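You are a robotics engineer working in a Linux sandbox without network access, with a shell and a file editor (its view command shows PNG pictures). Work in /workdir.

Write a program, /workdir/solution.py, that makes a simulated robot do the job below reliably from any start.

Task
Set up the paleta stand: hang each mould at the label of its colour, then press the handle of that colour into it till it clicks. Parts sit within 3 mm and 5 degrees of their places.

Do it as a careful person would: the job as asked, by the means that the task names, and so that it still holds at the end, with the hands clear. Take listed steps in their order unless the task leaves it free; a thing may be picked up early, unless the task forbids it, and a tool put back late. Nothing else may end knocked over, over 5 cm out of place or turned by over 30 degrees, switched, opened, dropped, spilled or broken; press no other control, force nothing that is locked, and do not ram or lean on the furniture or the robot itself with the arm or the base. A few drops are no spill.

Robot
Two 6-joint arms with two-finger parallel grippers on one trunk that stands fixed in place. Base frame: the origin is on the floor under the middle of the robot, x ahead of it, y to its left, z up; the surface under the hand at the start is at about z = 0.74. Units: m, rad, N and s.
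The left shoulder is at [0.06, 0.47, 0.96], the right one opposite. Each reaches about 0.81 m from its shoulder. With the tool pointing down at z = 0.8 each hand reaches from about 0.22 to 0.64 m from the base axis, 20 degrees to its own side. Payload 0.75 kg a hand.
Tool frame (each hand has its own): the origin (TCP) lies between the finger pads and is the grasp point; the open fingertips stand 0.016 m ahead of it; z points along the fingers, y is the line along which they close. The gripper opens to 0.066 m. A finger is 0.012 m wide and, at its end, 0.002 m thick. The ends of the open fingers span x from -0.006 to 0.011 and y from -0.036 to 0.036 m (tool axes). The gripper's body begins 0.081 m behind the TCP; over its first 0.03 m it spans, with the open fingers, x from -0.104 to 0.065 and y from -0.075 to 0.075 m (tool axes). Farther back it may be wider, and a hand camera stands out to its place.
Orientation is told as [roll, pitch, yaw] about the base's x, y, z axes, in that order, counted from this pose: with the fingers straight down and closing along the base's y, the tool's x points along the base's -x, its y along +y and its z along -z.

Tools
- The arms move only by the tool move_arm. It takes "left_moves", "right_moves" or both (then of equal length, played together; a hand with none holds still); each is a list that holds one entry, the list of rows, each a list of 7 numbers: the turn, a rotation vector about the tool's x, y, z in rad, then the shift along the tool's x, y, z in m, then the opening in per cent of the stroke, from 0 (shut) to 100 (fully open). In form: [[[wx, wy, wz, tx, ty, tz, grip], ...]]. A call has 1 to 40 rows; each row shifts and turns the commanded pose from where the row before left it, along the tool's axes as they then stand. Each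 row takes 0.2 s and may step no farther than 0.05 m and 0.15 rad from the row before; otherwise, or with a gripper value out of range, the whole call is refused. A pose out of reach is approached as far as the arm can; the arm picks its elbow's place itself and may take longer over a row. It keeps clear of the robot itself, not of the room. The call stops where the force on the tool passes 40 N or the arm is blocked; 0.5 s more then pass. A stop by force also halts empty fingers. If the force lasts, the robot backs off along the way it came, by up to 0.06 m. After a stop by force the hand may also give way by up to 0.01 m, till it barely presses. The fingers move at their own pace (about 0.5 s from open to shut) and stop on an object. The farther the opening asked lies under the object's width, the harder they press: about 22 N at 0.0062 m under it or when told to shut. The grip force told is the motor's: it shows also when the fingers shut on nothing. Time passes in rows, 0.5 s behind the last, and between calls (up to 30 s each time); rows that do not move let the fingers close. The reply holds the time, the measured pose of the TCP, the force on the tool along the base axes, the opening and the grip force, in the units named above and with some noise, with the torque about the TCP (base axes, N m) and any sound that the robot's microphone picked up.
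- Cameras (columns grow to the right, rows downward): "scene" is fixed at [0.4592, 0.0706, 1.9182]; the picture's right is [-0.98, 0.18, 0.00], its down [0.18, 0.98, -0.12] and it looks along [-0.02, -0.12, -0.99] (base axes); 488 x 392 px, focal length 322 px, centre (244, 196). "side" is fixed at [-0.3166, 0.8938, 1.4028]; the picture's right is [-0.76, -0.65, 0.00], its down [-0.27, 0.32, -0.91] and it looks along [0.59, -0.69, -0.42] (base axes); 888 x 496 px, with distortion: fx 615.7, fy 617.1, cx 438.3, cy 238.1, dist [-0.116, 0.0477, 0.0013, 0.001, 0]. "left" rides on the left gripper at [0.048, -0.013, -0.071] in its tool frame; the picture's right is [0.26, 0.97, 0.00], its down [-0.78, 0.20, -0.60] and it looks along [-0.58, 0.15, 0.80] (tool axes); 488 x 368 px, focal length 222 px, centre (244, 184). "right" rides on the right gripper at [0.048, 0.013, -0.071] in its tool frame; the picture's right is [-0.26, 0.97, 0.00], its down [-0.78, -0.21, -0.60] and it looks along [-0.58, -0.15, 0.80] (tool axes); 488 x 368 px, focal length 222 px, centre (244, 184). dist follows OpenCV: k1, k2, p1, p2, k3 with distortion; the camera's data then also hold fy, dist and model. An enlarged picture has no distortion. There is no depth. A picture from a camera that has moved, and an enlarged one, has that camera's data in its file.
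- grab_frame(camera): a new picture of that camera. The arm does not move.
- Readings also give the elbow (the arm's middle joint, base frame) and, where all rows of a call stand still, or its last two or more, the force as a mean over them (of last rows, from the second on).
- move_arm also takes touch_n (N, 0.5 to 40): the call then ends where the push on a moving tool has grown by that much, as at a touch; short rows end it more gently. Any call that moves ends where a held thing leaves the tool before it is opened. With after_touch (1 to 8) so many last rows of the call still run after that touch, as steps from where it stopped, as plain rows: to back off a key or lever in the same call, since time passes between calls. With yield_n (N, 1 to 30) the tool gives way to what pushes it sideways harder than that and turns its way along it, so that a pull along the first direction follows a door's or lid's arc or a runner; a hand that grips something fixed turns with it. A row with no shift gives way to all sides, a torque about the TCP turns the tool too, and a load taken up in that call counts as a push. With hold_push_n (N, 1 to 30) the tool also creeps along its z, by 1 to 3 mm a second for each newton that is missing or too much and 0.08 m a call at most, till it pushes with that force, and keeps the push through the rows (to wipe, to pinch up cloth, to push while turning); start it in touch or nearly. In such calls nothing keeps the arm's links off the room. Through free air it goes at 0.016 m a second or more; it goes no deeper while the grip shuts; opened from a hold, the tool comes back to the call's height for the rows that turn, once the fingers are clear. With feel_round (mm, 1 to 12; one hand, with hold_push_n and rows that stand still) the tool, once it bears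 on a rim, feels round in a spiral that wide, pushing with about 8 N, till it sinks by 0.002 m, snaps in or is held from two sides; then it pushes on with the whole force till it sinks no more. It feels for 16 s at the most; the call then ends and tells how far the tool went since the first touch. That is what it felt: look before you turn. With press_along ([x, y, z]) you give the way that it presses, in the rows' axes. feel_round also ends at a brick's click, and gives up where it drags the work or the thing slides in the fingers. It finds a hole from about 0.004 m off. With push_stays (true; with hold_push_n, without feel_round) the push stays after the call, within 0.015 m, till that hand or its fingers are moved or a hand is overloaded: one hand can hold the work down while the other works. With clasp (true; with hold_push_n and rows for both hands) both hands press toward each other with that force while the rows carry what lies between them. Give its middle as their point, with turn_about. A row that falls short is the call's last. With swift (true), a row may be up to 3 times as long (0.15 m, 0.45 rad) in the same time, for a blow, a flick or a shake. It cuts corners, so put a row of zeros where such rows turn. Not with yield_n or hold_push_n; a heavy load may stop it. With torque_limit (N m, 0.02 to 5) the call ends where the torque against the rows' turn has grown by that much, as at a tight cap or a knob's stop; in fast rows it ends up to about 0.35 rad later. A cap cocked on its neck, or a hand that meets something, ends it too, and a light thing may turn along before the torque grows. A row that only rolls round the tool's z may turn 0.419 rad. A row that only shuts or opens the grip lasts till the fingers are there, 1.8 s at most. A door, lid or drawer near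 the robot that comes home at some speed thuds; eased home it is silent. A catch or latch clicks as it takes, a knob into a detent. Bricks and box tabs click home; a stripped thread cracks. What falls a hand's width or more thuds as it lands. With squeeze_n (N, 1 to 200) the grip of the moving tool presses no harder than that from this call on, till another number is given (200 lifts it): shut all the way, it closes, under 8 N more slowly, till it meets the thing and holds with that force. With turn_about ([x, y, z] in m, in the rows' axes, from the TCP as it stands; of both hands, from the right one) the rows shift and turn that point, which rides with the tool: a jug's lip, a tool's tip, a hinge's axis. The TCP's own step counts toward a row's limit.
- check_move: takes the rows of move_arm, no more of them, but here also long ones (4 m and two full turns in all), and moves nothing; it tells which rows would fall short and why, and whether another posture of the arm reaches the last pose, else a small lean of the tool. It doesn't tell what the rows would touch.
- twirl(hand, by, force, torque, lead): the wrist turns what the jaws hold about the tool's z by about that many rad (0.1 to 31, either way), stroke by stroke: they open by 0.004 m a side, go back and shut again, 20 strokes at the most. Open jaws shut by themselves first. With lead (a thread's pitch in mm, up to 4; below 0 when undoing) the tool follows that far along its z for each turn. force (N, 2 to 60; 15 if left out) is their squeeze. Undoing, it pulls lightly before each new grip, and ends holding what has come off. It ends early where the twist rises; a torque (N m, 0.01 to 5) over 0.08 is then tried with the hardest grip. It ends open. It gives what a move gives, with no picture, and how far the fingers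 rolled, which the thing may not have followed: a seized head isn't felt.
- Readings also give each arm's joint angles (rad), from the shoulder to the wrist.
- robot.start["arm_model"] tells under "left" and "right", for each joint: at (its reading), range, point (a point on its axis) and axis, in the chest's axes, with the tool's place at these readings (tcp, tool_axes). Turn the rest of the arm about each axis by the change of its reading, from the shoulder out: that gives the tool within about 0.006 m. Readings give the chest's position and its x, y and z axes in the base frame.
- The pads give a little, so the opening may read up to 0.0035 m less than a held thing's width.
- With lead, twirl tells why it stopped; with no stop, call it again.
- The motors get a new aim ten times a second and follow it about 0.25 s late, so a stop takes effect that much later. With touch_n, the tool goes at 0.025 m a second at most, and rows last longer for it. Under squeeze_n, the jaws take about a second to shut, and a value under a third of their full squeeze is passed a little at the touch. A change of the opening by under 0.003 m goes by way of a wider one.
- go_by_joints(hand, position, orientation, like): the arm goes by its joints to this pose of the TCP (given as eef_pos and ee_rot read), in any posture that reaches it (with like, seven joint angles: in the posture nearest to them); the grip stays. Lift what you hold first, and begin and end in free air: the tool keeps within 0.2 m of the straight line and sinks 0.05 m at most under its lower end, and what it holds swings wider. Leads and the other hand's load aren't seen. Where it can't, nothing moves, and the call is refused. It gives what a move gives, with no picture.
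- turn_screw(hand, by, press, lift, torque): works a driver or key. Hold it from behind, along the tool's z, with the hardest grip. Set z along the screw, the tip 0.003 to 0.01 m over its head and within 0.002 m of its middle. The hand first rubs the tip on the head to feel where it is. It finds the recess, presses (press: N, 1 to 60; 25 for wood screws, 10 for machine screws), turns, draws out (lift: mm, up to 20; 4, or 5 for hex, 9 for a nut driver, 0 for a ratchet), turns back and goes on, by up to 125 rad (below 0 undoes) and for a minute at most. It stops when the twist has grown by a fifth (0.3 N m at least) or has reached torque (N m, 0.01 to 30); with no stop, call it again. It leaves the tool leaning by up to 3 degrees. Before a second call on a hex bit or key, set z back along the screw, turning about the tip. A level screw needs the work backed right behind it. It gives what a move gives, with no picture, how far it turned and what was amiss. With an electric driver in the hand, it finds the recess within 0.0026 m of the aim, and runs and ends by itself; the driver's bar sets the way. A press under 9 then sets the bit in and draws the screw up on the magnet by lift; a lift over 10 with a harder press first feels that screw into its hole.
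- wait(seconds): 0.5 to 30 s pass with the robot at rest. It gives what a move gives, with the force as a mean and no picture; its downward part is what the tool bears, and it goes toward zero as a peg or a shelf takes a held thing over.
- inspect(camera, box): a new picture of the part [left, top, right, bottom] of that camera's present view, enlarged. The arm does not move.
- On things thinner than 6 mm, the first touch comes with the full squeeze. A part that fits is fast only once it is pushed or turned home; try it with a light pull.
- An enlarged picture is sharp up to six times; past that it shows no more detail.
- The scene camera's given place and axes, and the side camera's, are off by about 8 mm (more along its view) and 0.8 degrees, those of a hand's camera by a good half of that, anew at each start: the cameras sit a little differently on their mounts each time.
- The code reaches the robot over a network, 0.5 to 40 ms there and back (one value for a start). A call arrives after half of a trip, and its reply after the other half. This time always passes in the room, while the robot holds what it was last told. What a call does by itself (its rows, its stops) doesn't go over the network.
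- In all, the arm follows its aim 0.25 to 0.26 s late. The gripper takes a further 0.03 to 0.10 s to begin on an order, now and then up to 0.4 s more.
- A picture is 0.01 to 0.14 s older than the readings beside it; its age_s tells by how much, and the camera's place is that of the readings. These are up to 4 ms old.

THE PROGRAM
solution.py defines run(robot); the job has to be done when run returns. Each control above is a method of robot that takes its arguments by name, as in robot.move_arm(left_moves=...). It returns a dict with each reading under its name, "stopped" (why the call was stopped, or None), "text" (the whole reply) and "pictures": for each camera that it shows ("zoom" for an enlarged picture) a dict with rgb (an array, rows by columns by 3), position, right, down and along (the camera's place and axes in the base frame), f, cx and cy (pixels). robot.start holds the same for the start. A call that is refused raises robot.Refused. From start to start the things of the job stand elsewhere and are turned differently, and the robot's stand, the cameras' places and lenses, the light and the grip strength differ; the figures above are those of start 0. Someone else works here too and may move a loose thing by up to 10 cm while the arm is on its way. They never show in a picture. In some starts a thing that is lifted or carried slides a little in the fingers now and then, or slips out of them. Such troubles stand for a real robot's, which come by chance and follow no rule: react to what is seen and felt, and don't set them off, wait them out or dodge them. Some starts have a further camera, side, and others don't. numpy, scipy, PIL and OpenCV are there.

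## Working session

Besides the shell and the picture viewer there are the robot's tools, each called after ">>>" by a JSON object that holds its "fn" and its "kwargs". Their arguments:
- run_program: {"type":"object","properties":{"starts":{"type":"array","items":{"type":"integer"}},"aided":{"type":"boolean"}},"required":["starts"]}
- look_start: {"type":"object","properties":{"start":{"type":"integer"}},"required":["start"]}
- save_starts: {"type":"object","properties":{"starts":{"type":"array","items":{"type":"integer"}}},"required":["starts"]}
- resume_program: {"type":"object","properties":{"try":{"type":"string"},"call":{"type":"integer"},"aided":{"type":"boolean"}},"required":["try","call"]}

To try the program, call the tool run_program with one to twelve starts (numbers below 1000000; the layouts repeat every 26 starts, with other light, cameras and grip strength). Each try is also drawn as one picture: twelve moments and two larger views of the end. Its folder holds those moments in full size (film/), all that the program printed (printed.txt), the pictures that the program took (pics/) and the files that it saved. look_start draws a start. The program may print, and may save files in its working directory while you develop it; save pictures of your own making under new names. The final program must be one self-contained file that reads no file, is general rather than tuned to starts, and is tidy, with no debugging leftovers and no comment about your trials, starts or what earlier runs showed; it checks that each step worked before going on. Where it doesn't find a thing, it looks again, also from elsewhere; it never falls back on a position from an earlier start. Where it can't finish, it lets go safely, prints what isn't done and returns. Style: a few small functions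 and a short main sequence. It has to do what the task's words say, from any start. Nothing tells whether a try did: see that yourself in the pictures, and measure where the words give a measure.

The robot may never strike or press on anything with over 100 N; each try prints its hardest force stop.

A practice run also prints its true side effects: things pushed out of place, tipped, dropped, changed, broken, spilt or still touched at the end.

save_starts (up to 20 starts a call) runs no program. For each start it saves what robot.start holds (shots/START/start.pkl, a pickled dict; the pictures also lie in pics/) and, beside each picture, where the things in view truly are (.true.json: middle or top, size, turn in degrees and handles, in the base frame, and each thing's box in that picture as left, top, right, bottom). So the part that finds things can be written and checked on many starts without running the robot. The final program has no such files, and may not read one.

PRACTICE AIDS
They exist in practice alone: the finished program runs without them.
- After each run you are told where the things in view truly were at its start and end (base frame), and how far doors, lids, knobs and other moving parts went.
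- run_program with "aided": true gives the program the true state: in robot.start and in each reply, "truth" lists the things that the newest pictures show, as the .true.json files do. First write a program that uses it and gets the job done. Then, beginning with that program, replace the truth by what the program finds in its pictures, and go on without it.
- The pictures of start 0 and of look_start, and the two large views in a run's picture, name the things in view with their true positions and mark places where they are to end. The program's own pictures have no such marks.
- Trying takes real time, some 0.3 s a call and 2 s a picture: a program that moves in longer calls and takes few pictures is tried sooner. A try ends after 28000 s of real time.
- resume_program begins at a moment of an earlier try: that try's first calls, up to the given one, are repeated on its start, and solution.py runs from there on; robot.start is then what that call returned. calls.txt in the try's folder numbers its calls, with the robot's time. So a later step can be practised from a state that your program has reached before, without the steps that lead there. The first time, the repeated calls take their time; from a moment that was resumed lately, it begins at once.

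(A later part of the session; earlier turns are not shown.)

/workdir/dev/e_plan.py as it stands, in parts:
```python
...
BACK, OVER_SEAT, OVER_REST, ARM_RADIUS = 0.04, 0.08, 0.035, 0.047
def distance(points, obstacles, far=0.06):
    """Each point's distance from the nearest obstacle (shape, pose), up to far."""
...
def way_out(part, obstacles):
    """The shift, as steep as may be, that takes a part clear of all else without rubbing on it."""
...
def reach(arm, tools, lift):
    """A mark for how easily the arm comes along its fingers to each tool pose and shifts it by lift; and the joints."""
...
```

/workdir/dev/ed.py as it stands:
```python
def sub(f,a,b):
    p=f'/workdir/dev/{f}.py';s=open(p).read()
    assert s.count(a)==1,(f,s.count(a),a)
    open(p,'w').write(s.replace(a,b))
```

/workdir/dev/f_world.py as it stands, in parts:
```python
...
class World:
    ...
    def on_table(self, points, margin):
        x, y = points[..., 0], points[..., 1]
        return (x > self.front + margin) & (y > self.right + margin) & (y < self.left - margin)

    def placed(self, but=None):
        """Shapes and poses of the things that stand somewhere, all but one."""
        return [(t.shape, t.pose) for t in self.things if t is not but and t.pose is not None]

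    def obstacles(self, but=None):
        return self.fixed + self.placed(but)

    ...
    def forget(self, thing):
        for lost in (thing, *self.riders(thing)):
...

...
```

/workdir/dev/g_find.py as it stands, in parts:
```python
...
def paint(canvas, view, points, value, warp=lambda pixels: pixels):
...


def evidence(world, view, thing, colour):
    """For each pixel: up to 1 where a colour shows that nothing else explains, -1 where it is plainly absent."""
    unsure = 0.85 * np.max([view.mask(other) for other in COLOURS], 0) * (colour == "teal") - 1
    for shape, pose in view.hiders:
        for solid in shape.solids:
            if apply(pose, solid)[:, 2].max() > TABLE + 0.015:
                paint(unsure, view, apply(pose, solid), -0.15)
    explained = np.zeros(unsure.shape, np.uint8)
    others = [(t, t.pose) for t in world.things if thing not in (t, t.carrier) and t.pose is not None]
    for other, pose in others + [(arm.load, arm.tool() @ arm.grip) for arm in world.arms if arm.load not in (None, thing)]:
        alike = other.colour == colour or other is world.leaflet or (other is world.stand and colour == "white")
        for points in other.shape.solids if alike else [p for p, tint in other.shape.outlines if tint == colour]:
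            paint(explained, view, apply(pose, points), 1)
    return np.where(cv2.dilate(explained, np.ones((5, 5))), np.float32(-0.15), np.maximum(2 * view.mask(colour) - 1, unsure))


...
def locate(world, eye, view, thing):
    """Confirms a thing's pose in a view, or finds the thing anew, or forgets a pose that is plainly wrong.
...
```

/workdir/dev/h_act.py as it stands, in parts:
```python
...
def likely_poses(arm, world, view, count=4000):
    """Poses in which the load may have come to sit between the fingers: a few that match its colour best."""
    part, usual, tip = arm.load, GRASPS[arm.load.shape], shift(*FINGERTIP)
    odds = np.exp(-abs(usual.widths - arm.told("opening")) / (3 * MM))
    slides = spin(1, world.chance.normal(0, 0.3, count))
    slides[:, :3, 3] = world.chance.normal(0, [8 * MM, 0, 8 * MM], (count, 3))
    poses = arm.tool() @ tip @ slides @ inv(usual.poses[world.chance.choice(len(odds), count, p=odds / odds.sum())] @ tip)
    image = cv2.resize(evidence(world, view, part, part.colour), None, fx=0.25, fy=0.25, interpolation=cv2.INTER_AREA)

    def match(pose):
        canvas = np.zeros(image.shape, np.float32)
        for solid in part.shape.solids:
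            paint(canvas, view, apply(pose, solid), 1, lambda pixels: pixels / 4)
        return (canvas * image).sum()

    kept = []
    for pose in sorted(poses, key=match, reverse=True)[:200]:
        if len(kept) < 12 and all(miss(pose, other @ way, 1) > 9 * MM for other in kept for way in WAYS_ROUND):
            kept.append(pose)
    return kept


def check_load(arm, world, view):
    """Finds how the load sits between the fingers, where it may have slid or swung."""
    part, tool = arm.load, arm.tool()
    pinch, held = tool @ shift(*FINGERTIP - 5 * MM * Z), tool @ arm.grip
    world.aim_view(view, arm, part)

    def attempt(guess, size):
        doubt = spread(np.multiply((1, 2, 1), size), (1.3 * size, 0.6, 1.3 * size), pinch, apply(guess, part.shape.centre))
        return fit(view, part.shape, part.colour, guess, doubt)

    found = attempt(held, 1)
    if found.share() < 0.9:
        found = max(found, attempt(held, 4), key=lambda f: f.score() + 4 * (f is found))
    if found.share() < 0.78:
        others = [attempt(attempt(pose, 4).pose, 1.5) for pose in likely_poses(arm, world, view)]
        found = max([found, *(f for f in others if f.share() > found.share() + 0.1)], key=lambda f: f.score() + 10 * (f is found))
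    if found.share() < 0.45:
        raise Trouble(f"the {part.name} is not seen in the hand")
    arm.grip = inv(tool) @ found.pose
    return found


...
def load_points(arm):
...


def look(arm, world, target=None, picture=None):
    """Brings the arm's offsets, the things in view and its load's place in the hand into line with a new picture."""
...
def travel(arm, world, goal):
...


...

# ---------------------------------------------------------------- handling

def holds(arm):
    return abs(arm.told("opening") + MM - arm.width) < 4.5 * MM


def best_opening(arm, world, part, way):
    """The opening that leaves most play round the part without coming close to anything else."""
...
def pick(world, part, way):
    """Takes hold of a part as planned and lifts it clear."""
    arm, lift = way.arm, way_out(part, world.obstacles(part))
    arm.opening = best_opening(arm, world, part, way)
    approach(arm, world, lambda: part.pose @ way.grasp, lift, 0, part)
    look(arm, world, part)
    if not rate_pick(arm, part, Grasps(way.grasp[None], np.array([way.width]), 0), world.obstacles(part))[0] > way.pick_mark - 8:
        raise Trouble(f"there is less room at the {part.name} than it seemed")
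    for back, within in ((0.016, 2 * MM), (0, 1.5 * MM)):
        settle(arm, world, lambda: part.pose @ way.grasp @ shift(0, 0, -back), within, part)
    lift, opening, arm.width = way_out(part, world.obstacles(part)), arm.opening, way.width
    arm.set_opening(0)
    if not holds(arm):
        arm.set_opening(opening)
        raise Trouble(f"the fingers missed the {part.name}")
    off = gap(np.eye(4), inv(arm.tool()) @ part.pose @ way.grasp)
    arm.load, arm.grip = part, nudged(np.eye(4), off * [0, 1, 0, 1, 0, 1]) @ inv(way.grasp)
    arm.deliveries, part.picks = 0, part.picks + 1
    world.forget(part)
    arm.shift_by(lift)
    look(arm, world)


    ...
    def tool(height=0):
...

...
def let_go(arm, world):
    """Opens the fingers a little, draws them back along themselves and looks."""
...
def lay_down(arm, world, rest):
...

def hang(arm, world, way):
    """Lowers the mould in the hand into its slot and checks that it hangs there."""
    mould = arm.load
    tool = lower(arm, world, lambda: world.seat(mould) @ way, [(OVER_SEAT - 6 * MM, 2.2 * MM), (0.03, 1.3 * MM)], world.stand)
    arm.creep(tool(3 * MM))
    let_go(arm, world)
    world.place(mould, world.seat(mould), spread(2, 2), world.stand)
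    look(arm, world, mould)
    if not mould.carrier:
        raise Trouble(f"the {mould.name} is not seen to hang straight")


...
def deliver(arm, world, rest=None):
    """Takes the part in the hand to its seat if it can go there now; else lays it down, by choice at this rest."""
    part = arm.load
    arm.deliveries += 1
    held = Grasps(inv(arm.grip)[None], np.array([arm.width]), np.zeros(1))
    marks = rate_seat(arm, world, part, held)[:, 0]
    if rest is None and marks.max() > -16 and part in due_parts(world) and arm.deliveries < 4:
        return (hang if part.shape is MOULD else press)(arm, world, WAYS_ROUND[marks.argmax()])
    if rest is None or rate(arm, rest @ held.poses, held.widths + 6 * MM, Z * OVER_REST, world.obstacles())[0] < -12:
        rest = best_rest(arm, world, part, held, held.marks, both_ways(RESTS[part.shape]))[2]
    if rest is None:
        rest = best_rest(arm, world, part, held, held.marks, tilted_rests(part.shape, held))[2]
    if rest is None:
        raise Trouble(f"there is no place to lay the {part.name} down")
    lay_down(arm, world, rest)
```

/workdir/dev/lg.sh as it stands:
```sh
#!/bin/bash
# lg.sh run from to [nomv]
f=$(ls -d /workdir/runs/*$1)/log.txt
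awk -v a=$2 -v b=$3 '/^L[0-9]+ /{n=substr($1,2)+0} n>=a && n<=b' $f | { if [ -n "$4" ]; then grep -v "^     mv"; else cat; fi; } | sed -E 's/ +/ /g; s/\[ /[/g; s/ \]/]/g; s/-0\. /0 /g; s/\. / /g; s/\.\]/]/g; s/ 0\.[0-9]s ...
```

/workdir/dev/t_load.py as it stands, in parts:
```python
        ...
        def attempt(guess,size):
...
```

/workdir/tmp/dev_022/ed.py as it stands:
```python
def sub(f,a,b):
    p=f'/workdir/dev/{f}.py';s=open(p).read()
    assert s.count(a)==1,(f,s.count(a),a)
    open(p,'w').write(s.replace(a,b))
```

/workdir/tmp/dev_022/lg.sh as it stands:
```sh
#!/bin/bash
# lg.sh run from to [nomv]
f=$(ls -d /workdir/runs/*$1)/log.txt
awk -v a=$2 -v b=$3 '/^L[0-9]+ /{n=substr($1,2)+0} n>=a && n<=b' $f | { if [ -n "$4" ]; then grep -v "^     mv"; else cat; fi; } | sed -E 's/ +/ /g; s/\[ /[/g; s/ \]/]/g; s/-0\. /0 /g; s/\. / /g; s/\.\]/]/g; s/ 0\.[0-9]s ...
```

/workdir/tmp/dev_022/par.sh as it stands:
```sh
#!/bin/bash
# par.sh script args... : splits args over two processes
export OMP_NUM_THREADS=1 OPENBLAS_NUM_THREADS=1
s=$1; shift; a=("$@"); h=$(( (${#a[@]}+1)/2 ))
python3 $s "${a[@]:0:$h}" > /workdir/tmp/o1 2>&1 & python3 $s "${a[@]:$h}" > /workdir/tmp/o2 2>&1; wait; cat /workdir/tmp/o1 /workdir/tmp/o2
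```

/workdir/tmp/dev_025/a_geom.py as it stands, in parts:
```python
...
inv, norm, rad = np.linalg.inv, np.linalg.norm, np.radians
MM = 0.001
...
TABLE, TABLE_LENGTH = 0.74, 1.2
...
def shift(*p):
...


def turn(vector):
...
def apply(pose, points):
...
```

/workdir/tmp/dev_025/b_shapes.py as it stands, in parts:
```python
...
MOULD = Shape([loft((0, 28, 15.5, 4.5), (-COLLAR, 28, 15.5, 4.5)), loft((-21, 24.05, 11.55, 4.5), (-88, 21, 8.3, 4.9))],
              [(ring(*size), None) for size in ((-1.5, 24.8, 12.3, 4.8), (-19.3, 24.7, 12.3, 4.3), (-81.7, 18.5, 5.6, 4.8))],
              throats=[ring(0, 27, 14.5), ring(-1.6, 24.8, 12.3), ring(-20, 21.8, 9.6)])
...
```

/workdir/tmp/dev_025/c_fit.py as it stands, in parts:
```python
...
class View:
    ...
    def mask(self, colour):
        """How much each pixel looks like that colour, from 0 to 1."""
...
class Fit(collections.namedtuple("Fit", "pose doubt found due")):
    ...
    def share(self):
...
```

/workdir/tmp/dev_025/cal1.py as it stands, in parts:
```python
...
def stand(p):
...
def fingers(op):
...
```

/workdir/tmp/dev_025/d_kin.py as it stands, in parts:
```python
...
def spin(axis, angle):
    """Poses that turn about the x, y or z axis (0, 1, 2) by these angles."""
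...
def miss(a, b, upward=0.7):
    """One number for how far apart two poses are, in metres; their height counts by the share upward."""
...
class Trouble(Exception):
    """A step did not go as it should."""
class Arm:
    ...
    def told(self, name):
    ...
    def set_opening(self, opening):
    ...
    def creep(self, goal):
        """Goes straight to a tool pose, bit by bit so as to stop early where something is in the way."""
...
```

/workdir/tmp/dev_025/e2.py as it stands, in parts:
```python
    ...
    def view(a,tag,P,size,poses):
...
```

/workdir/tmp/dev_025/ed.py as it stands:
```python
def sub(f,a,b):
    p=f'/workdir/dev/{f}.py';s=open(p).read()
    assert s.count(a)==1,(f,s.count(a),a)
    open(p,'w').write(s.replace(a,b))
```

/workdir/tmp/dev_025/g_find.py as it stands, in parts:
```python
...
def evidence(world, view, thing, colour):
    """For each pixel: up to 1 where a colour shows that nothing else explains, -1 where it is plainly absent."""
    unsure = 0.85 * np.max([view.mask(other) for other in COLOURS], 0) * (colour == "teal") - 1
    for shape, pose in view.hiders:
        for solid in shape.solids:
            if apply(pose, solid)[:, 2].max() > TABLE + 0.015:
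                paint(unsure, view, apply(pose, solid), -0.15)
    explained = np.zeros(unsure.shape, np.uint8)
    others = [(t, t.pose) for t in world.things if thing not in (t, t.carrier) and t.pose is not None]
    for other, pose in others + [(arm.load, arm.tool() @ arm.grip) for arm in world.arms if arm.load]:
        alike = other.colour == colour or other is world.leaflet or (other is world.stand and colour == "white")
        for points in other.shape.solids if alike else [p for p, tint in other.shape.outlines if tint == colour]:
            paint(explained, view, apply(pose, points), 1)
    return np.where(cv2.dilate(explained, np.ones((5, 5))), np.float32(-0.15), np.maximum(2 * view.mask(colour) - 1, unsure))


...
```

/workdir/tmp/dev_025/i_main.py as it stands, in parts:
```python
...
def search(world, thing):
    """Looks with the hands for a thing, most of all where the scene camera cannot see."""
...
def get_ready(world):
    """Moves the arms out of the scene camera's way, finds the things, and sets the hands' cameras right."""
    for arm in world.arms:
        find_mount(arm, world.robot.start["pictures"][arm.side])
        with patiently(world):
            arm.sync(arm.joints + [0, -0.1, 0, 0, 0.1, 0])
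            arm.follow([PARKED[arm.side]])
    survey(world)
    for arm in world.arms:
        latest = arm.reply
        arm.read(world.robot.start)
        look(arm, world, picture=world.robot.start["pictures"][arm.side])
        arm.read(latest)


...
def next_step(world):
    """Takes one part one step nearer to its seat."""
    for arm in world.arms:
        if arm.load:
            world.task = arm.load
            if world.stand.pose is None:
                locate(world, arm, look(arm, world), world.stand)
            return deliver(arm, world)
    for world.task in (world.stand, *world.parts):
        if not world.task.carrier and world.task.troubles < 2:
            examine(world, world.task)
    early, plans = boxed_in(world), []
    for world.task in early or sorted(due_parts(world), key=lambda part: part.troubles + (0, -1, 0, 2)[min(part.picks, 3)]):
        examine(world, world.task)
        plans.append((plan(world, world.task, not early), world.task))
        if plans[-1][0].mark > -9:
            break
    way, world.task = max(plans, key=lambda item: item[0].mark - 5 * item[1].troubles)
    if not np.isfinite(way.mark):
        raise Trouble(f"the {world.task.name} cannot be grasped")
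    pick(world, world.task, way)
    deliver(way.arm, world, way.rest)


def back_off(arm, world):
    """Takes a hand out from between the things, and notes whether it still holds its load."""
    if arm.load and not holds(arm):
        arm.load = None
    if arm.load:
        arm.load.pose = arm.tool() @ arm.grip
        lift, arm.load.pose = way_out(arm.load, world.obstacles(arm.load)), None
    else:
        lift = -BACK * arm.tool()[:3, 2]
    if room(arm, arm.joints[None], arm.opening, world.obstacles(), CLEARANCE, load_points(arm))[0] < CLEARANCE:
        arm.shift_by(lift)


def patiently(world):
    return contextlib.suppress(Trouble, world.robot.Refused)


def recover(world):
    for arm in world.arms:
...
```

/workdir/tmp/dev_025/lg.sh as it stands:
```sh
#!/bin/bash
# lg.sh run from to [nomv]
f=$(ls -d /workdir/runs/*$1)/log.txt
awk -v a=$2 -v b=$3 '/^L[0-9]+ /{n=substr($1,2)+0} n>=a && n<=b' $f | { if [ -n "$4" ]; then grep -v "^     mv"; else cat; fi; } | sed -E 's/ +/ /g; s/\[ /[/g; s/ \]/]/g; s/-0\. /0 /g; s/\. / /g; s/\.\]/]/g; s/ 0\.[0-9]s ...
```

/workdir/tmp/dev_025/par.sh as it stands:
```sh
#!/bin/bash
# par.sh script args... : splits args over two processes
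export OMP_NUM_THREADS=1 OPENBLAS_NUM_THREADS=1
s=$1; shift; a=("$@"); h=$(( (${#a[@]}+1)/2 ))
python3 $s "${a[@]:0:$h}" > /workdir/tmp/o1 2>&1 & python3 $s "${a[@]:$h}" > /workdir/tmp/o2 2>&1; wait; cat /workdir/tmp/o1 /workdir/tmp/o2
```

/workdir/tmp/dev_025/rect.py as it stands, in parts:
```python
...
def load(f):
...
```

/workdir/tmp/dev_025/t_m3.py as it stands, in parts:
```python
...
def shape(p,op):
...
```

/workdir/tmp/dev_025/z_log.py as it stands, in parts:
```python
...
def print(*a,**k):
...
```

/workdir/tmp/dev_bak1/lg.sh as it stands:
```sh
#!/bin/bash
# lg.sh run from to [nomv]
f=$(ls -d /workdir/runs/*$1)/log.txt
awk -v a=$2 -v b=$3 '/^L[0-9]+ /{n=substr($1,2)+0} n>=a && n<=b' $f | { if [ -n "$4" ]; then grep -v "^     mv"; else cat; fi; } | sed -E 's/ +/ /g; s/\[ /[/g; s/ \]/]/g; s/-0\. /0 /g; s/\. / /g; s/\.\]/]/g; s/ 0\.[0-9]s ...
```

View /workdir/tmp/a.png

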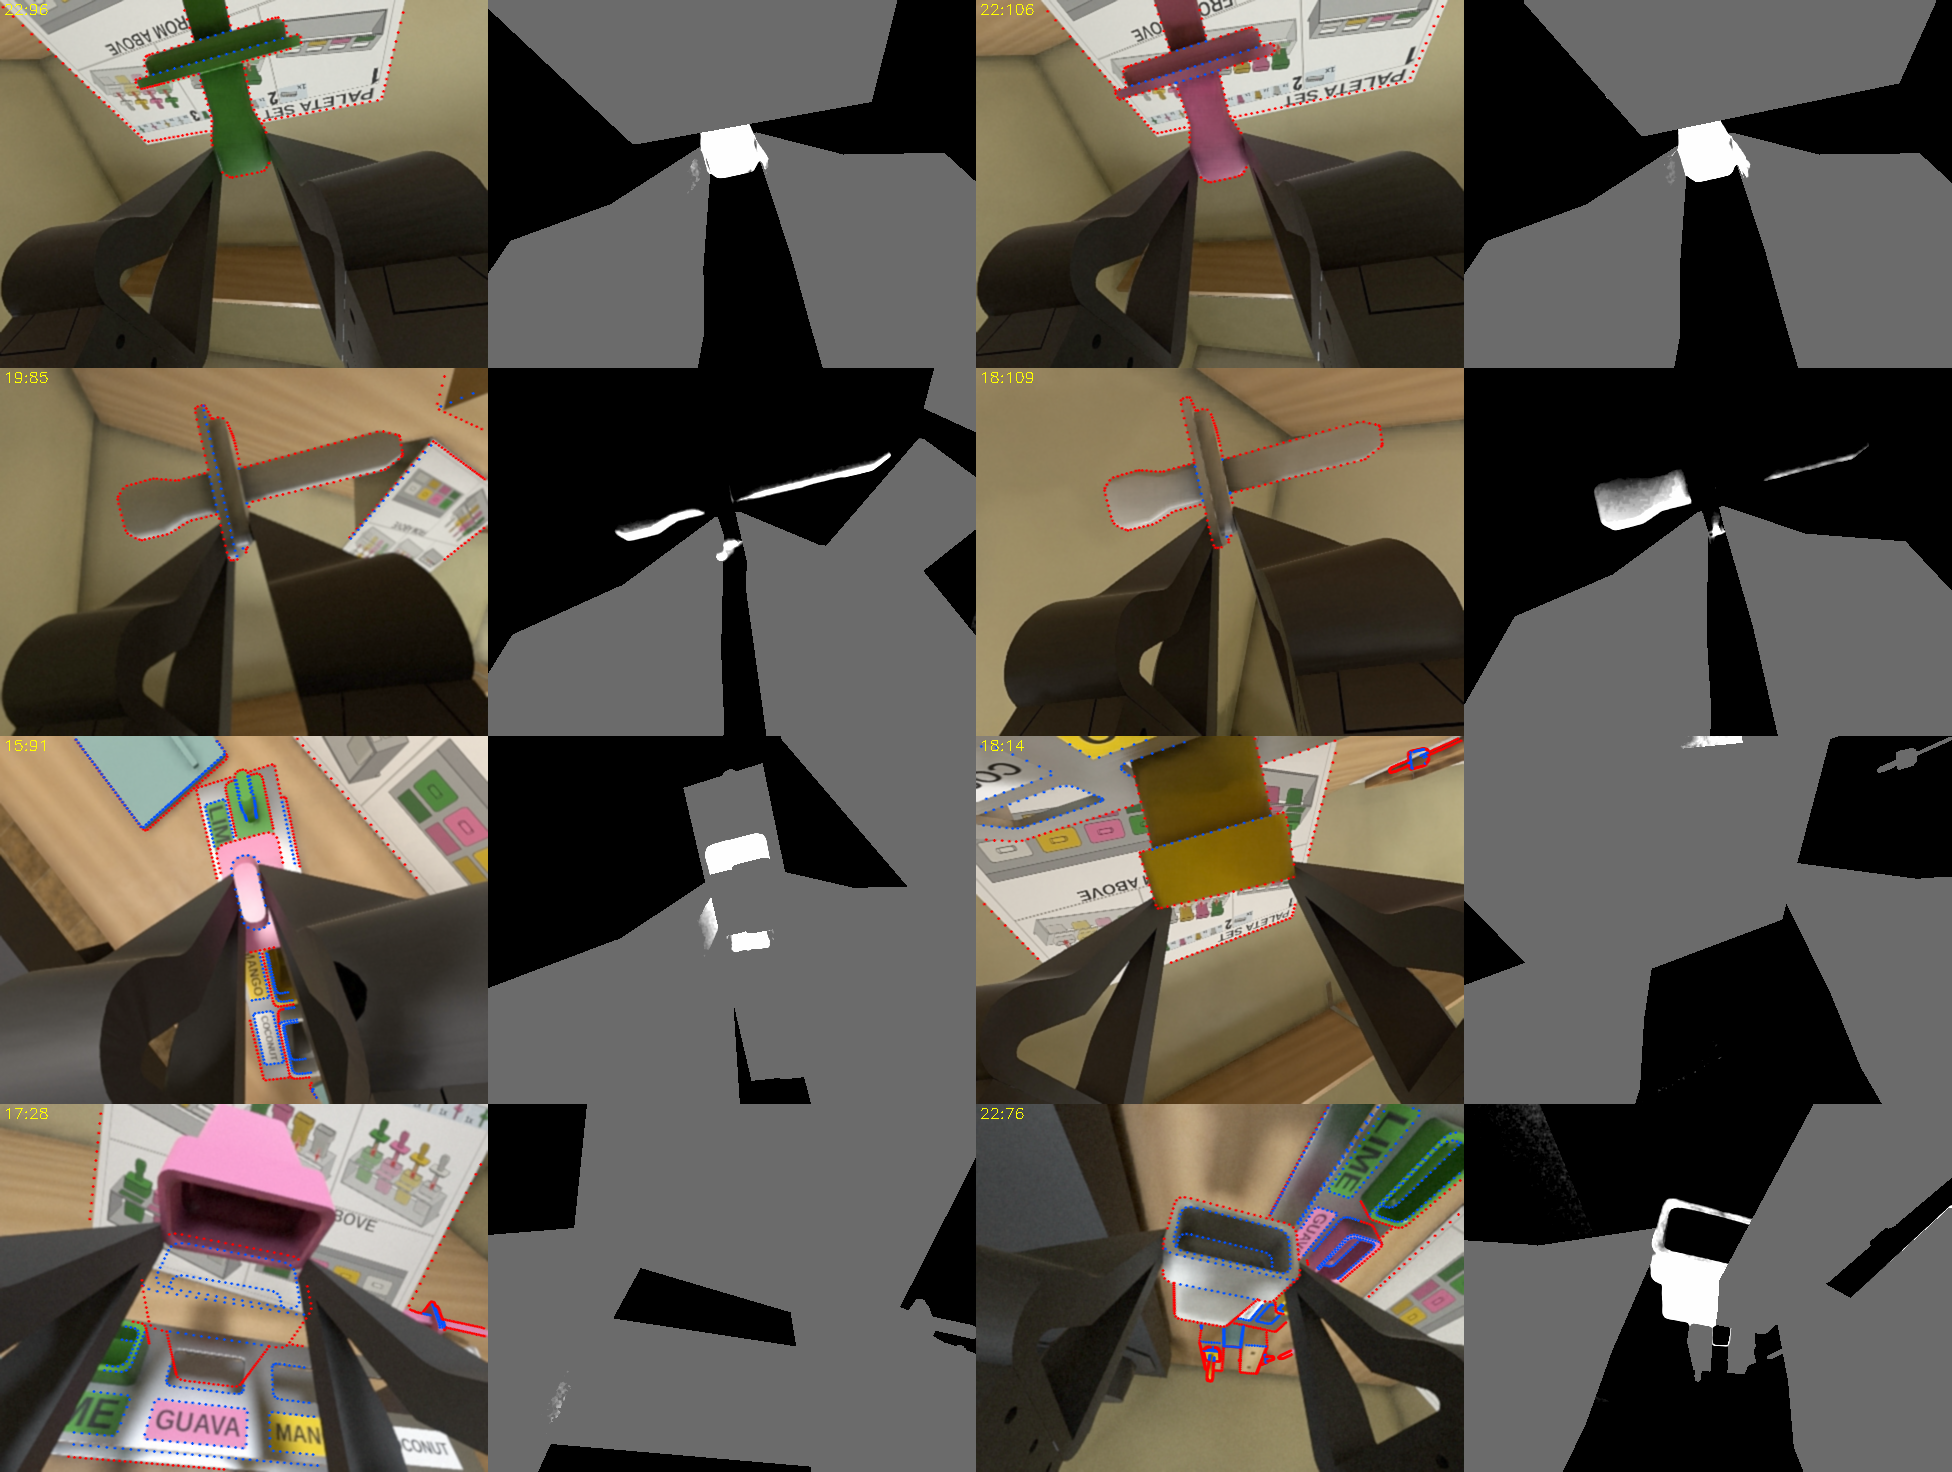

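```bash
cd /workdir/dev; export PYTHONPATH=/workdir/dev; cat > /tmp/e1.py <<'EOF'
from ed import sub
sub('g_find','''for arm in world.arms if arm.load not in (None, thing)]:''','''for arm in world.arms if arm.load]:''')
sub('h_act','''    image = cv2.resize(evidence(world, view, part, part.colour), None, fx=0.25, fy=0.25, interpolation=cv2.INTER_AREA)
''','''    absent = np.full(view.rgb.shape[:2], -0.7, np.float32)
    for finger, pose in arm.fingers(arm.tool()):
        paint(absent, view, apply(pose, finger.corners), -0.1)
    image = np.maximum(2 * view.mask(part.colour) - 1, absent)[::4, ::4]
''')
sub('h_act','''        others = [attempt(attempt(pose, 4).pose, 1.5) for pose in likely_poses(arm, world, view)]
''','''        swung = [pinch @ turn(Y * rad(swing)) @ inv(pinch) @ held for swing in (-18, 18, -36, 36, -55, 55, -75, 75)]
        others = [attempt(attempt(pose, 4).pose, 1.5) for pose in swung + likely_poses(arm, world, view)]
''')
EOF
python3 /tmp/e1.py; ./par.sh t_load.py 025_start13 025_start14 025_start15 025_start17 025_start18 025_start19 025_start21 025_start22
```

```text
Traceback (most recent call last):
  File "/workdir/dev/t_load.py", line 1, in <module>
    exec(open('/workdir/dev/rw.py').read())
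    ~~~~^^^^^^^^^^^^^^^^^^^^^^^^^^^^^^^^^^^
  File "<string>", line 2, in <module>
  File "/workdir/dev/lib.py", line 4, in use
    for f in names: exec(compile(open(f'/workdir/dev/{f}.py').read(),f'{f}.py','exec'),g)
                    ~~~~^^^^^^^^^^^^^^^^^^^^^^^^^^^^^^^^^^^^^^^^^^^^^^^^^^^^^^^^^^^^^^^^^
  File "a_geom.py", line 6, in <module>
    import cv2
ModuleNotFoundError: No module named 'cv2'
Traceback (most recent call last):
  File "/workdir/dev/t_load.py", line 1, in <module>
    exec(open('/workdir/dev/rw.py').read())
    ~~~~^^^^^^^^^^^^^^^^^^^^^^^^^^^^^^^^^^^
  File "<string>", line 2, in <module>
  File "/workdir/dev/lib.py", line 4, in use
    for f in names: exec(compile(open(f'/workdir/dev/{f}.py').read(),f'{f}.py','exec'),g)
                    ~~~~^^^^^^^^^^^^^^^^^^^^^^^^^^^^^^^^^^^^^^^^^^^^^^^^^^^^^^^^^^^^^^^^^
  File "a_geom.py", line 6, in <module>
    import cv2
ModuleNotFoundError: No module named 'cv2'
```

```bash
cd /workdir/dev; grep -c "swung" h_act.py; ./par.sh t_load.py 025_start13 025_start14 025_start15 025_start17 025_start18 025_start19 025_start21 025_start22
```

```text
3
025_start13 41 white mould known 111/129 blind 34/48 k0 e145 0.7s
025_start13 103 yellow handle known 18/20 blind 36/43 k4 e15 1.3s
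025_start13 118 white handle known 26/27 blind 15/18 k0 e103 1.3s
025_start13 7 10
025_start14 61 white mould known 111/113 blind 29/43 k0 e159 0.9s
025_start14 86 green handle known 40/40 blind 47/47 k4 e8 1.2s
025_start14 96 yellow handle known 36/48 blind 38/56 k7 e28 1.4s
025_start14 116 white handle known 58/61 blind 30/61 k9 e82 1.3s
025_start14 126 pink handle known 45/50 blind 46/51 k4 e4 1.2s
025_start14 7 12
025_start15 71 green handle known 28/28 blind 32/32 k3 e7 1.2s
025_start15 81 pink handle known 109/115 blind 112/117 k11 e3 1.4s
025_start15 91 pink handle known 28/28 blind 32/34 k3 e154 1.2s
025_start15 123 white handle known 12/14 blind 14/16 k1 e25 1.8s
025_start15 8 12
025_start17 22 pink mould known 88/149 blind 122/128 k2 e61 0.8s
025_start17 28 pink mould known 61/130 blind 123/128 k0 e87 0.8s
025_start17 34 pink mould known 62/147 blind 129/130 k1 e25 0.8s
025_start17 60 white mould known 152/157 blind 130/172 k0 e27 0.9s
025_start17 2 6
025_start18 74 white mould known 47/49 blind 28/58 k6 e49 0.7s
025_start18 109 white handle known 115/121 blind 23/40 k11 e110 1.1s
025_start18 119 white handle known 17/18 blind 15/16 k2 e25 1.2s
025_start18 8 11
025_start19 60 white mould known 109/114 blind 31/52 k0 e159 1.3s
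025_start19 75 yellow handle known 29/29 blind 33/33 k1 e156 1.9s
025_start19 85 white handle known 108/119 blind 7/12 k1 e73 1.4s
025_start19 95 white handle known 19/20 blind 11/13 k1 e23 1.8s
025_start19 7 11
025_start21 96 white handle known 25/27 blind 21/29 k0 e98 1.2s
025_start21 112 yellow handle known 28/28 blind 33/35 k5 e8 1.6s
025_start21 8 10
025_start22 86 white mould known 61/61 blind 63/135 k0 e93 0.8s
025_start22 10 11
```

```bash
cd /workdir/runs; grep -H "load:" 02[235]*/log.txt | python3 -c "
import sys,re,numpy as np
R=[]
for l in sys.stdin:
    m=re.search(r'load:(\d+)/(\d+) d\[(.*?)\]',l);t=re.search(r'tilt (\d+)/(\d+)',l);r=re.search(r'rel\[(.*?)\]',l)
    R.append((int(m[1])/(int(m[2])+1),l.split('/')[0],l.split(':')[1].split()[0],m[1]+'/'+m[2],m[3],t and t[0],r and r[1]))
R.sort(key=lambda r:r[0]);print(len(R),np.percentile([r[0] for r in R],[1,2,5,10,50]))
for r in R[:45]:
    if 'start17' not in r[1]: print('%.2f'%r[0],*[re.sub(' +',' ',str(x)) for x in r[1:]])
print()
for r in R:
    d=np.array(r[4].split(),float)
    if (np.linalg.norm(d[:3])>6 or np.linalg.norm(d[3:])>4) and 'start17' not in r[1]: print('%.2f'%r[0],*[re.sub(' +',' ',str(x)) for x in r[1:]])
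"
```

```text
1122 [0.59396665 0.6875     0.81590909 0.86261039 0.94890511]
0.44 023_start10 L179 14/31 -0. -0.3 -0. -0. 0. -0.2 tilt 0/25 23. 2. -3.
0.50 023_start10 L182 16/31 -0. -0.3 -0. -0. 0. -0.2 tilt 1/25 24. 2. -2.
0.59 023_start10 L167 35/58  0.1 1.7 0.4 -1.6 -0.2 1.7 tilt 103/114 -1. 2. -3.
0.60 023_start11 L71 37/61 -0. -0.1 -0. -0. -0. 0.1 tilt 68/68  0. -0. -0.
0.61 023_start10 L166 40/65  0. -0.3 0. -0.1 -0. -0.2 tilt 105/114 -0. 0. -2.
0.61 023_start10 L176 19/30 -0.5 27.6 -0.7 6.2 0.5 14.5 tilt 65/90  2. -5. -19.
0.61 023_start11 L69 38/61  0. -0. 0. -0. 0. 0.1 tilt 68/68  1. -3. -1.
0.62 023_start10 L165 41/65  0. -0.4 0.1 -0.1 -0.1 -0.4 tilt 104/113 -0. 1. -3.
0.64 023_start11 L133 7/10 -0. -0.1 0. -0. -0. 0.  tilt 71/71  1. -0. 3.
0.64 023_start7 L82 9/13  0. -0.1 0. -0. -0. -0.1 tilt 71/71 -1. -1. -1.
0.66 023_start11 L70 40/60  0. -0.1 0. 0. 0. 0.1 tilt 68/68  1. -1. 0.
0.66 025_start21 L115 21/31 -0. 0.1 -0. 0. 0. 0.  tilt 1/1 -1. 0. -0.
0.69 022_start3 L68 11/15 -0.1 -0.1 0. 0.1 -0. -0.1 tilt 71/70 -1. -0. 1.
0.69 022_start3 L71 11/15 -0. -0.2 0.1 0. -0. -0.1 tilt 0/1  1. 1. -0.
0.69 023_start5 L70 27/38  0.3 0.5 0.1 0.4 -0.2 0.4 tilt 0/3  2. -1. 3.
0.70 023_start11 L137 7/9  0. 0.1 -0. 0.1 0. 0.  tilt 0/1 -0. -0. -0.
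0.70 022_start1 L107 33/46 -0. 5.6 0. 10.3 0. 1.5 tilt 6/1 -2. 11. 2.
0.70 022_start1 L106 26/36  0.1 -0.3 0.1 -0.1 -0. 0.  tilt 0/0  0. -0. 1.
0.71 022_start2 L62 12/16 -0.1 -0.2 -0.1 -0. 0.1 -0.1 tilt 71/71 -0. -0. -0.
0.71 025_start14 L96 35/48  0.3 -5.4 0.6 0.4 -0.2 3.  tilt 6/3 -4. -2. -1.
0.71 025_start20 L93 25/34 -0.1 -0.1 0.1 0. -0.1 -0.1 tilt 0/1 1. 2. 1.
0.73 022_start2 L74 22/29 -0.1 -0.4 0. -0.3 0. -0.1 tilt 0/1  0. -1. 0.
0.74 022_start1 L109 26/34 -0.2 -0.3 -0.1 -0.2 0.1 0.3 tilt 0/2 -1. -2. 3.
0.75 022_start3 L69 12/15 -0.1 -0.2 0.3 0.1 -0.2 -0.  tilt 1/1 -0. 0. -0.
0.75 025_start21 L114 24/31 -0.1 -0.1 -0. -0.2 0.1 0.  tilt 1/1 -1. 0. -0.
0.76 022_start4 L68 19/24 -0. 0. 0. -0. -0. 0.1 tilt 68/68 -0. 0. 1.
0.76 023_start5 L73 29/37  0.6 0.8 0.2 0.8 -0.4 0.2 tilt 1/1  1. -0. 3.
0.77 023_start10 L95 20/25 -0.2 -0.3 0.1 -0.1 0.1 -0.3 tilt 0/1 -2. -0. 3.
0.78 022_start1 L69 21/26  0.1 -2.8 0. -1.2 -0. -2.3 tilt 2/4 -6. -2. 1.
0.78 023_start5 L71 29/36  0.5 0. 0.2 -0.4 -0.4 0.8 tilt 0/2  1. -1. 3.
0.79 023_start5 L42 103/130 -0.2 -1.1 -0.2 -0.9 0. 0.6 tilt 1/1  0. -1. 2.
0.79 022_start4 L78 27/33  0.1 0.1 0.1 -0.1 -0.1 0.  tilt 0/1 -0. -0. -0.
0.80 023_start11 L136 8/9  0.1 -0.1 0. 0. -0. -0.1 tilt 1/0  0. -1. 0.
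0.80 023_start5 L75 28/34 -0.1 -0.1 -0.2 -0.2 0.2 0.3 tilt 1/1 -0. -1. 3.
0.80 023_start7 L109 24/29  0.2 0.1 -0.2 -0.9 0. -0.2 tilt 106/106 -0. -1. 0.

0.61 023_start10 L176 19/30 -0.5 27.6 -0.7 6.2 0.5 14.5 tilt 65/90  2. -5. -19.
0.70 022_start1 L107 33/46 -0. 5.6 0. 10.3 0. 1.5 tilt 6/1 -2. 11. 2.
0.83 025_start19 L66 20/23  0.5 0.8 0.1 -3.8 -0.1 4.5 tilt 2/2  1. -1. -1.
0.84 025_start21 L113 27/31  0.1 8.5 0.8 4.1 -0.2 2.  tilt 8/8 -1. 2. 0.
0.86 025_start14 L97 48/55  0.2 8.4 -0.8 1.4 0. 0.8 tilt 8/8 -1. -1. -1.
0.86 023_start6 L102 43/49 0.1 7.8 0.1 4.6 0. 1.5 tilt 8/8 -1. 1. 2.
0.86 025_start18 L30 112/129  0. 6.5 -0.1 1.5 0. 4.1 tilt 7/7  1. 1. -0.
0.89 025_start18 L29 124/138 -0. 23.6 -0. -1.8 -0. 1.5 tilt 60/58 -0. 2. 2.
0.90 023_start5 L133 112/124 -0.5 -1.1 -0.5 3.8 0. 2.5 tilt 68/68  6. -0. -0.
0.91 023_start12 L24 142/155 -0.3 6. -0.5 -1. -0.1 -0.7 tilt 6/7  1. -0. -0.
0.92 022_start1 L70 24/25 -0.2 4.3 -0. 2.1 0. 3.5 tilt 4/5 -1. -1. 0.
0.93 023_start10 L132 65/69 -1. -5.7 0.2 -0.2 -0.1 -4.  tilt 4/5 -1. -0. 3.
0.93 025_start13 L53 92/98  0.1 9.1 -0.6 -5.8 -0.5 11.4 tilt 80/81 -7. -0. 1.
0.94 025_start18 L74 47/49 -0. 1. 0.1 4.7 -0. 4.7 tilt 1/3 1. 0. 0.
0.94 023_start6 L75 102/107 -0.6 10.5 0.6 5.6 0.5 -2.7 tilt 11/10 -2. 1. 2.
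0.95 025_start18 L11 52/54 0.5 0.4 0.1 6. 0. 2.7 tilt 1/2  1. -0. 1.
0.96 025_start14 L39 135/140 -0.7 55.8 1.5 -1.1 0.1 2.5 tilt 56/57  2. -1. -0.
0.96 023_start5 L95 118/122 -0.7 -0.9 0.8 4.6 0.5 4.5 tilt 67/67  3. -2. -0.
0.96 023_start9 L101 48/49  0. -9.2 -0.2 -5.7 -0. -0.1 tilt 10/10  1. -0. -1.
0.97 025_start18 L10 58/59 -0.4 0.6 -0.6 6. 0.2 3.6 tilt 1/1 2. 4. 3.
0.97 022_start1 L108 34/34  1.3 -7.1 1. -9.8 -0.2 -3.8 tilt 7/6 -0. -0. 3.
0.98 023_start8 L37 127/129 -1.2 34.2 1.1 -0.5 0. 3.4 tilt 35/35  1. 1. -0.
0.98 023_start12 L120 47/47 -0.3 8.2 -0.2 4.3 0.2 1.3 tilt 8/8  2. -0. 1.
0.98 023_start7 L140 50/50 -0.1 -9.2 -0.1 -6.2 0.1 0.4 tilt 10/11 -1. -0. 1.
0.98 025_start14 L51 57/57 -0.2 2.1 -0. 4.6 -0. -0.8 tilt 82/82 -2. 2. 2.
0.99 025_start13 L12 73/73  0.2 0.1 0.3 4.9 0.4 -0.3 tilt 83/84  2. -2. -0.
```

```bash
cd /workdir/dev; W=200 ./lg.sh 025_start14 37 40; W=200 ./lg.sh 023_start8 36 37; W=200 ./lg.sh 025_start18 28 30; ls /workdir/runs/025_start14 /workdir/runs/025_start14/film; sed -n 1,5p /workdir/runs/025_start14/calls.txt | cut -c1-300
```

```text
L37 r t166 d [0.1 0 0 -0.2 0.2 0.1] st:54/56 bo:119/133 wm:77/78 ym:133/138 E[-4 -7 1] tilt 83/84
 mv r 36 err [0.2 -0.1 -0.2 0.5 0.2 1] q F [-0.4 0.4 -5] o54.9
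L38 r t169 d [-0.1 0 0 -0.1 -0.2 -0.1] st:30/34 bo:100/100 wm:42/43 load:130/137 d[0.2 0.1 0.4 -1.4 0 0.1] E[-5 -8 1] tilt 83/84 rel[-1 1 1]
## hang
 mv r 299 err [0.5 -0.3 0 0.7 0.3 1.3] q [0.87, 0.15, 2.07, -1.65, 0.71, -1.05] F [6.3 7.8 -3.2] o55.2
L39 r t174 d [0.1 0 -0.2 1.8 -0.3 0.5] ph:20/20 st:151/157 load:135/140 d[-0.7 55.8 1.5 -1.1 0.1 2.5] E[-3 -10 -0] tilt 56/57 rel[2 -1 -0]
 mv r 84 err [0.1 -0.5 0 0.3 -0.7 1.9] q [0.59, 0.54, 1.25, -0.06, 1.14, -2.66] F [-11.3 -6.6 -2] o55.2
L40 r t177 d [-0.5 -0.4 -0.1 0 -2.1 -0.9] ho:31/39 gm:99/104 wh:82/85 st:225/232 load:130/139 d[-0.1 -0.1 0 0 0.1 -0.1] E[-3 -10 -0] tilt 1/1 rel[1 -1 -1]
 mv r 3 err [0 -0.1 -0.3 0.4 -0.3 1.8] q F [-11.8 -7.7 -1.3] o55.2
L36 r t168 d [0 0 0 0 0 0] st:32/32 gm:19/36 ym:17/27 load:151/158 d[0.1 -0.3 -0.1 -0.2 -0.1 0.2] E[-8 5 1] tilt 84/84 rel[0 0 1]
## hang
 mv r 237 err [0.3 0.3 -0.4 1.2 -1.2 1.4] q [1.0, 0.46, 1.19, -0.52, 1.02, -2.21] F [-0.5 -1.7 -5.1] o55.1
L37 r t172 d [0.1 -0.6 0.3 1.8 -0.2 1.9] yh:97/98 st:108/110 load:127/129 d[-1.2 34.2 1.1 -0.5 0 3.4] E[-8 6 -1] tilt 35/35 rel[1 1 -0]
!! the right arm cannot get there
## recover
L28 r t129 d [0 0 0 0.1 0.1 -0.1] gm:176/176 E[-11 -5 -0] tilt 84/84
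 mv r 36 err [-0.2 -0.1 0.1 0.7 0.6 0.8] q F [10.3 -4.7 -6.2] o56.0
L29 r t132 d [0 0 0 0 0 0] load:124/138 d[0 23.6 0 -1.8 0 1.5] E[-11 -5 2] tilt 60/58 rel[0 2 2]
## hang
 mv r 619 err [0.2 -0.2 0.2 0.1 -1.1 1.7] q [0.99, 0.31, 1.23, -0.02, 1.51, -2.63] F [8.2 13.2 4.9] o55.0
L30 r t139 d [0.1 0 0 -0.2 -2.7 -1.1] bo:121/128 ym:101/116 wm:50/56 st:290/313 load:112/129 d[0 6.5 -0.1 1.5 0 4.1] E[-9 -6 -1] tilt 7/7 rel[1 1 -0]
 mv r 113 err [0.1 -0.4 0 -0.5 0 3] q F [1.1 2.8 3.9] o55.0
/workdir/runs/025_start14:
calls.txt
film
film.png
log.pkl
log.txt
pics
printed.txt
solution.py

/workdir/runs/025_start14/film:
00_0s.png
01_46s.png
02_72s.png
03_90s.png
04_112s.png
05_148s.png
06_196s.png
07_242s.png
08_305s.png
09_357s.png
10_439s.png
11_510s.png
1 1.0 s go_by_joints
2 4.9 s move_arm
3 5.8 s go_by_joints
4 8.0 s move_arm
5 8.0 s grab_frame
```

```bash
cd /workdir/dev; python3 - <<'EOF'
from ed import sub
sub('h_act','''    if found.share() < 0.45:
        raise Trouble(f"the {part.name} is not seen in the hand")
    arm.grip = inv(tool) @ found.pose
    return found
''','''    if found.share() < (0.68 if part.shape is MOULD else 0.45):
        raise Trouble(f"the {part.name} is not seen in the hand")
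    arm.grip = inv(tool) @ found.pose
    if miss(held, found.pose, 1) > 0.017:
        raise Trouble(f"the {part.name} has slid in the fingers")
    return found
''')
sub('h_act','''def holds(arm):
    return abs(arm.told("opening") + MM - arm.width) < 4.5 * MM


''','')
sub('h_act','''    if not holds(arm):
        arm.set_opening(opening)
        raise Trouble(f"the fingers missed the {part.name}")
''','''    if abs(arm.told("opening") + MM - way.width) > 4.5 * MM or arm.told("opening") < MM:
        raise Trouble(f"the fingers missed the {part.name}")
''')
sub('h_act','''    lift, opening, arm.width = way_out(part, world.obstacles(part)), arm.opening, way.width
''','''    lift, arm.width = way_out(part, world.obstacles(part)), way.width
''')
sub('h_act','''def hang(arm, world, way):''','''def set_down(arm, world):
    """Puts a load, however it sits in the hand, gently on a free spot of the table."""
    spots = world.chance.uniform([world.front, -0.6, TABLE + 0.04], [0.7, 0.45, TABLE + 0.04], (600, 3))
    tools = spin(1, world.chance.normal(0, 0.3, 600)) @ spin(2, world.chance.uniform(-np.pi, np.pi, 600)) @ turn(X * np.pi)
    tools[:, :3, 3] = spots
    marks, joints = reach(arm, tools, 0.1 * Z)
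    marks += 100 * distance(spots, world.placed(), 0.1) - 20 * ~world.on_table(spots, 0.1)
    with patiently(world):
        travel(arm, world, joints[marks.argmax(), 4])
    with patiently(world):
        arm.creep(shift(0, 0, TABLE + 0.04 - arm.tool()[2, 3]) @ arm.tool())
    part = arm.load
    let_go(arm, world)
    world.forget(part)
    raise Trouble(f"the {part.name} had to be set down")


def hang(arm, world, way):''')
sub('h_act','''    arm.deliveries += 1
''','''    arm.deliveries += 1
    if arm.deliveries > 5 or world.stand.pose is None:
        return set_down(arm, world)
''')
sub('h_act','''    if rest is None:
        raise Trouble(f"there is no place to lay the {part.name} down")
    lay_down(arm, world, rest)
''','''    return set_down(arm, world) if rest is None else lay_down(arm, world, rest)
''')
sub('i_main','''def patiently(world):
    return contextlib.suppress(Trouble, world.robot.Refused)


''','')
sub('h_act','''# ---------------------------------------------------------------- handling
''','''# ---------------------------------------------------------------- handling

def patiently(world):
    return contextlib.suppress(Trouble, world.robot.Refused)

''')
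sub('i_main','''            if world.stand.pose is None:
                locate(world, arm, look(arm, world), world.stand)
''','''            with patiently(world):
                locate(world, arm, look(arm, world), world.stand)
''')
sub('i_main','''    if arm.load and not holds(arm):
        arm.load = None
    if arm.load:
        arm.load.pose = arm.tool() @ arm.grip
        lift, arm.load.pose = way_out(arm.load, world.obstacles(arm.load)), None
    else:
        lift = -BACK * arm.tool()[:3, 2]
''','''    if arm.told("opening") < MM:
        arm.load = None
    if arm.load:
        arm.load.pose, arm.width = arm.tool() @ arm.grip, arm.told("opening") + MM
        lift, arm.load.pose = way_out(arm.load, world.obstacles(arm.load)), None
    else:
        lift = -BACK * arm.tool()[:3, 2]
        if not arm.opening:
            arm.set_opening(max(arm.width, arm.told("opening")) + 7 * MM)
''')
sub('i_main','''        with patiently(world):
            if arm.load:
                deliver(arm, world)
        if arm.load:
            with patiently(world):
                arm.creep(shift(0, 0, TABLE - apply(arm.tool(), load_points(arm))[:, 2].min()) @ arm.tool())
            with patiently(world):
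                let_go(arm, world)
''','''        with patiently(world):
            if arm.load:
                set_down(arm, world)
''')
EOF
W=190 ./lg.sh 025_start20 0 200 1 | grep -n "##\|!!\|SURVEY\|examined" | cut -c1-170 | head -60; python3 show.py 025_start20 0 87 88 120 2>&1 | tail -1
```

```text
1:L0 SURVEY [le 133/133 m133] [st 498/502 m494] [ho 197/232 m170] [bo 334/339 m330] [gm 92/108 m81] [pm 95/108 m88] [ym 97/107 m92] [wm 101/108 m98] [gh 63/64 m59] [ph 73
4:## peek
6: examined pm pm:91/91
7:## peek
9: examined gh gh:81/81
10:## peek
12: examined ph ph:31/101 ph:102/126
13:## peek
15: examined wh wh:121/125
16:## pick gm l-3 w56 p45^ [492.6 246.8 764.9]
22:## hang
26:## let_go
28:## pick pm l-8 w56 p45^ [486.4 391 766.5]
34:## hang
38:## let_go
40:## pick ym l-7 w56 p75v> [496.7 174.8 765.2]
46:## lay_down
50:## let_go
52:## pick ym r-3 w56 p37^ [338.8 101.2 753.3]
58:## hang
63:## let_go
65:## pick wm l-7 w56 p105^> [489.7 319.7 766.4]
71:## lay_down
75:## let_go
77:## pick wm r-3 w56 p45^ [358.7 21.5 750.9]
83:## hang
88:## let_go
90:## pick gh r-3 w9 p45^> [420.4 -442.1 799.9]
96:## lay_down
100:## let_go
102:## pick gh l1 w9 p52^ [381.8 -26.4 762.6]
108:## press
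112:## let_go
114:## pick ph r-2 w9 p59v [577.9 -458.1 771.2]
116:!! the pink handle is not where it was
117:## recover
118:L82 SURVEY le:133/133 st:363/365 ho:191/222 bo:311/339 pm:107/107 ym:103/105 wm:101/104 gh:60/60 ph:74/74 yh:108/116 wh:77/79
119:## peek
121: examined ph ph:125/127
122:## pick yh r-1 w24 p75^ [351.3 -366.2 760.9]
126:!! the right arm was stopped: stopped in row 1 (right hand): F at 40 N (the readings are from after the stop); the commanded pose is now the measured one
127:## recover
128:L87 SURVEY le:133/133 st:362/365 ho:199/224 bo:316/339 pm:107/107 ym:103/105 wm:101/104 gh:60/60 ph:74/76 yh:109/116 wh:77/79
129:## pick ph r-3 w24 p67^ [575.5 -458.6 764.4]
135:## press
139:## let_go
141:## pick yh r-1 w24 p75^ [351.3 -366.4 760]
147:## press
151:## let_go
153:!! the white handle cannot be grasped
154:## recover
155:L106 SURVEY le:133/133 st:362/365 ho:209/224 bo:319/339 wm:101/104 gh:60/60 ph:59/59 yh:59/59 wh:72/76
156:!! the white handle cannot be grasped
157:## recover
158:L107 SURVEY le:133/133 st:362/365 ho:204/224 bo:323/339 wm:101/104 gh:59/60 ph:59/60 yh:59/59 wh:73/75
159:!! the white handle cannot be grasped
160:## recover
161:L108 SURVEY le:133/133 st:361/365 ho:201/224 bo:324/339 wm:102/104 gh:60/60 ph:59/60 yh:59/59 wh:72/75
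162:!! the white handle cannot be grasped
163:## recover
IndexError: list index out of range
```

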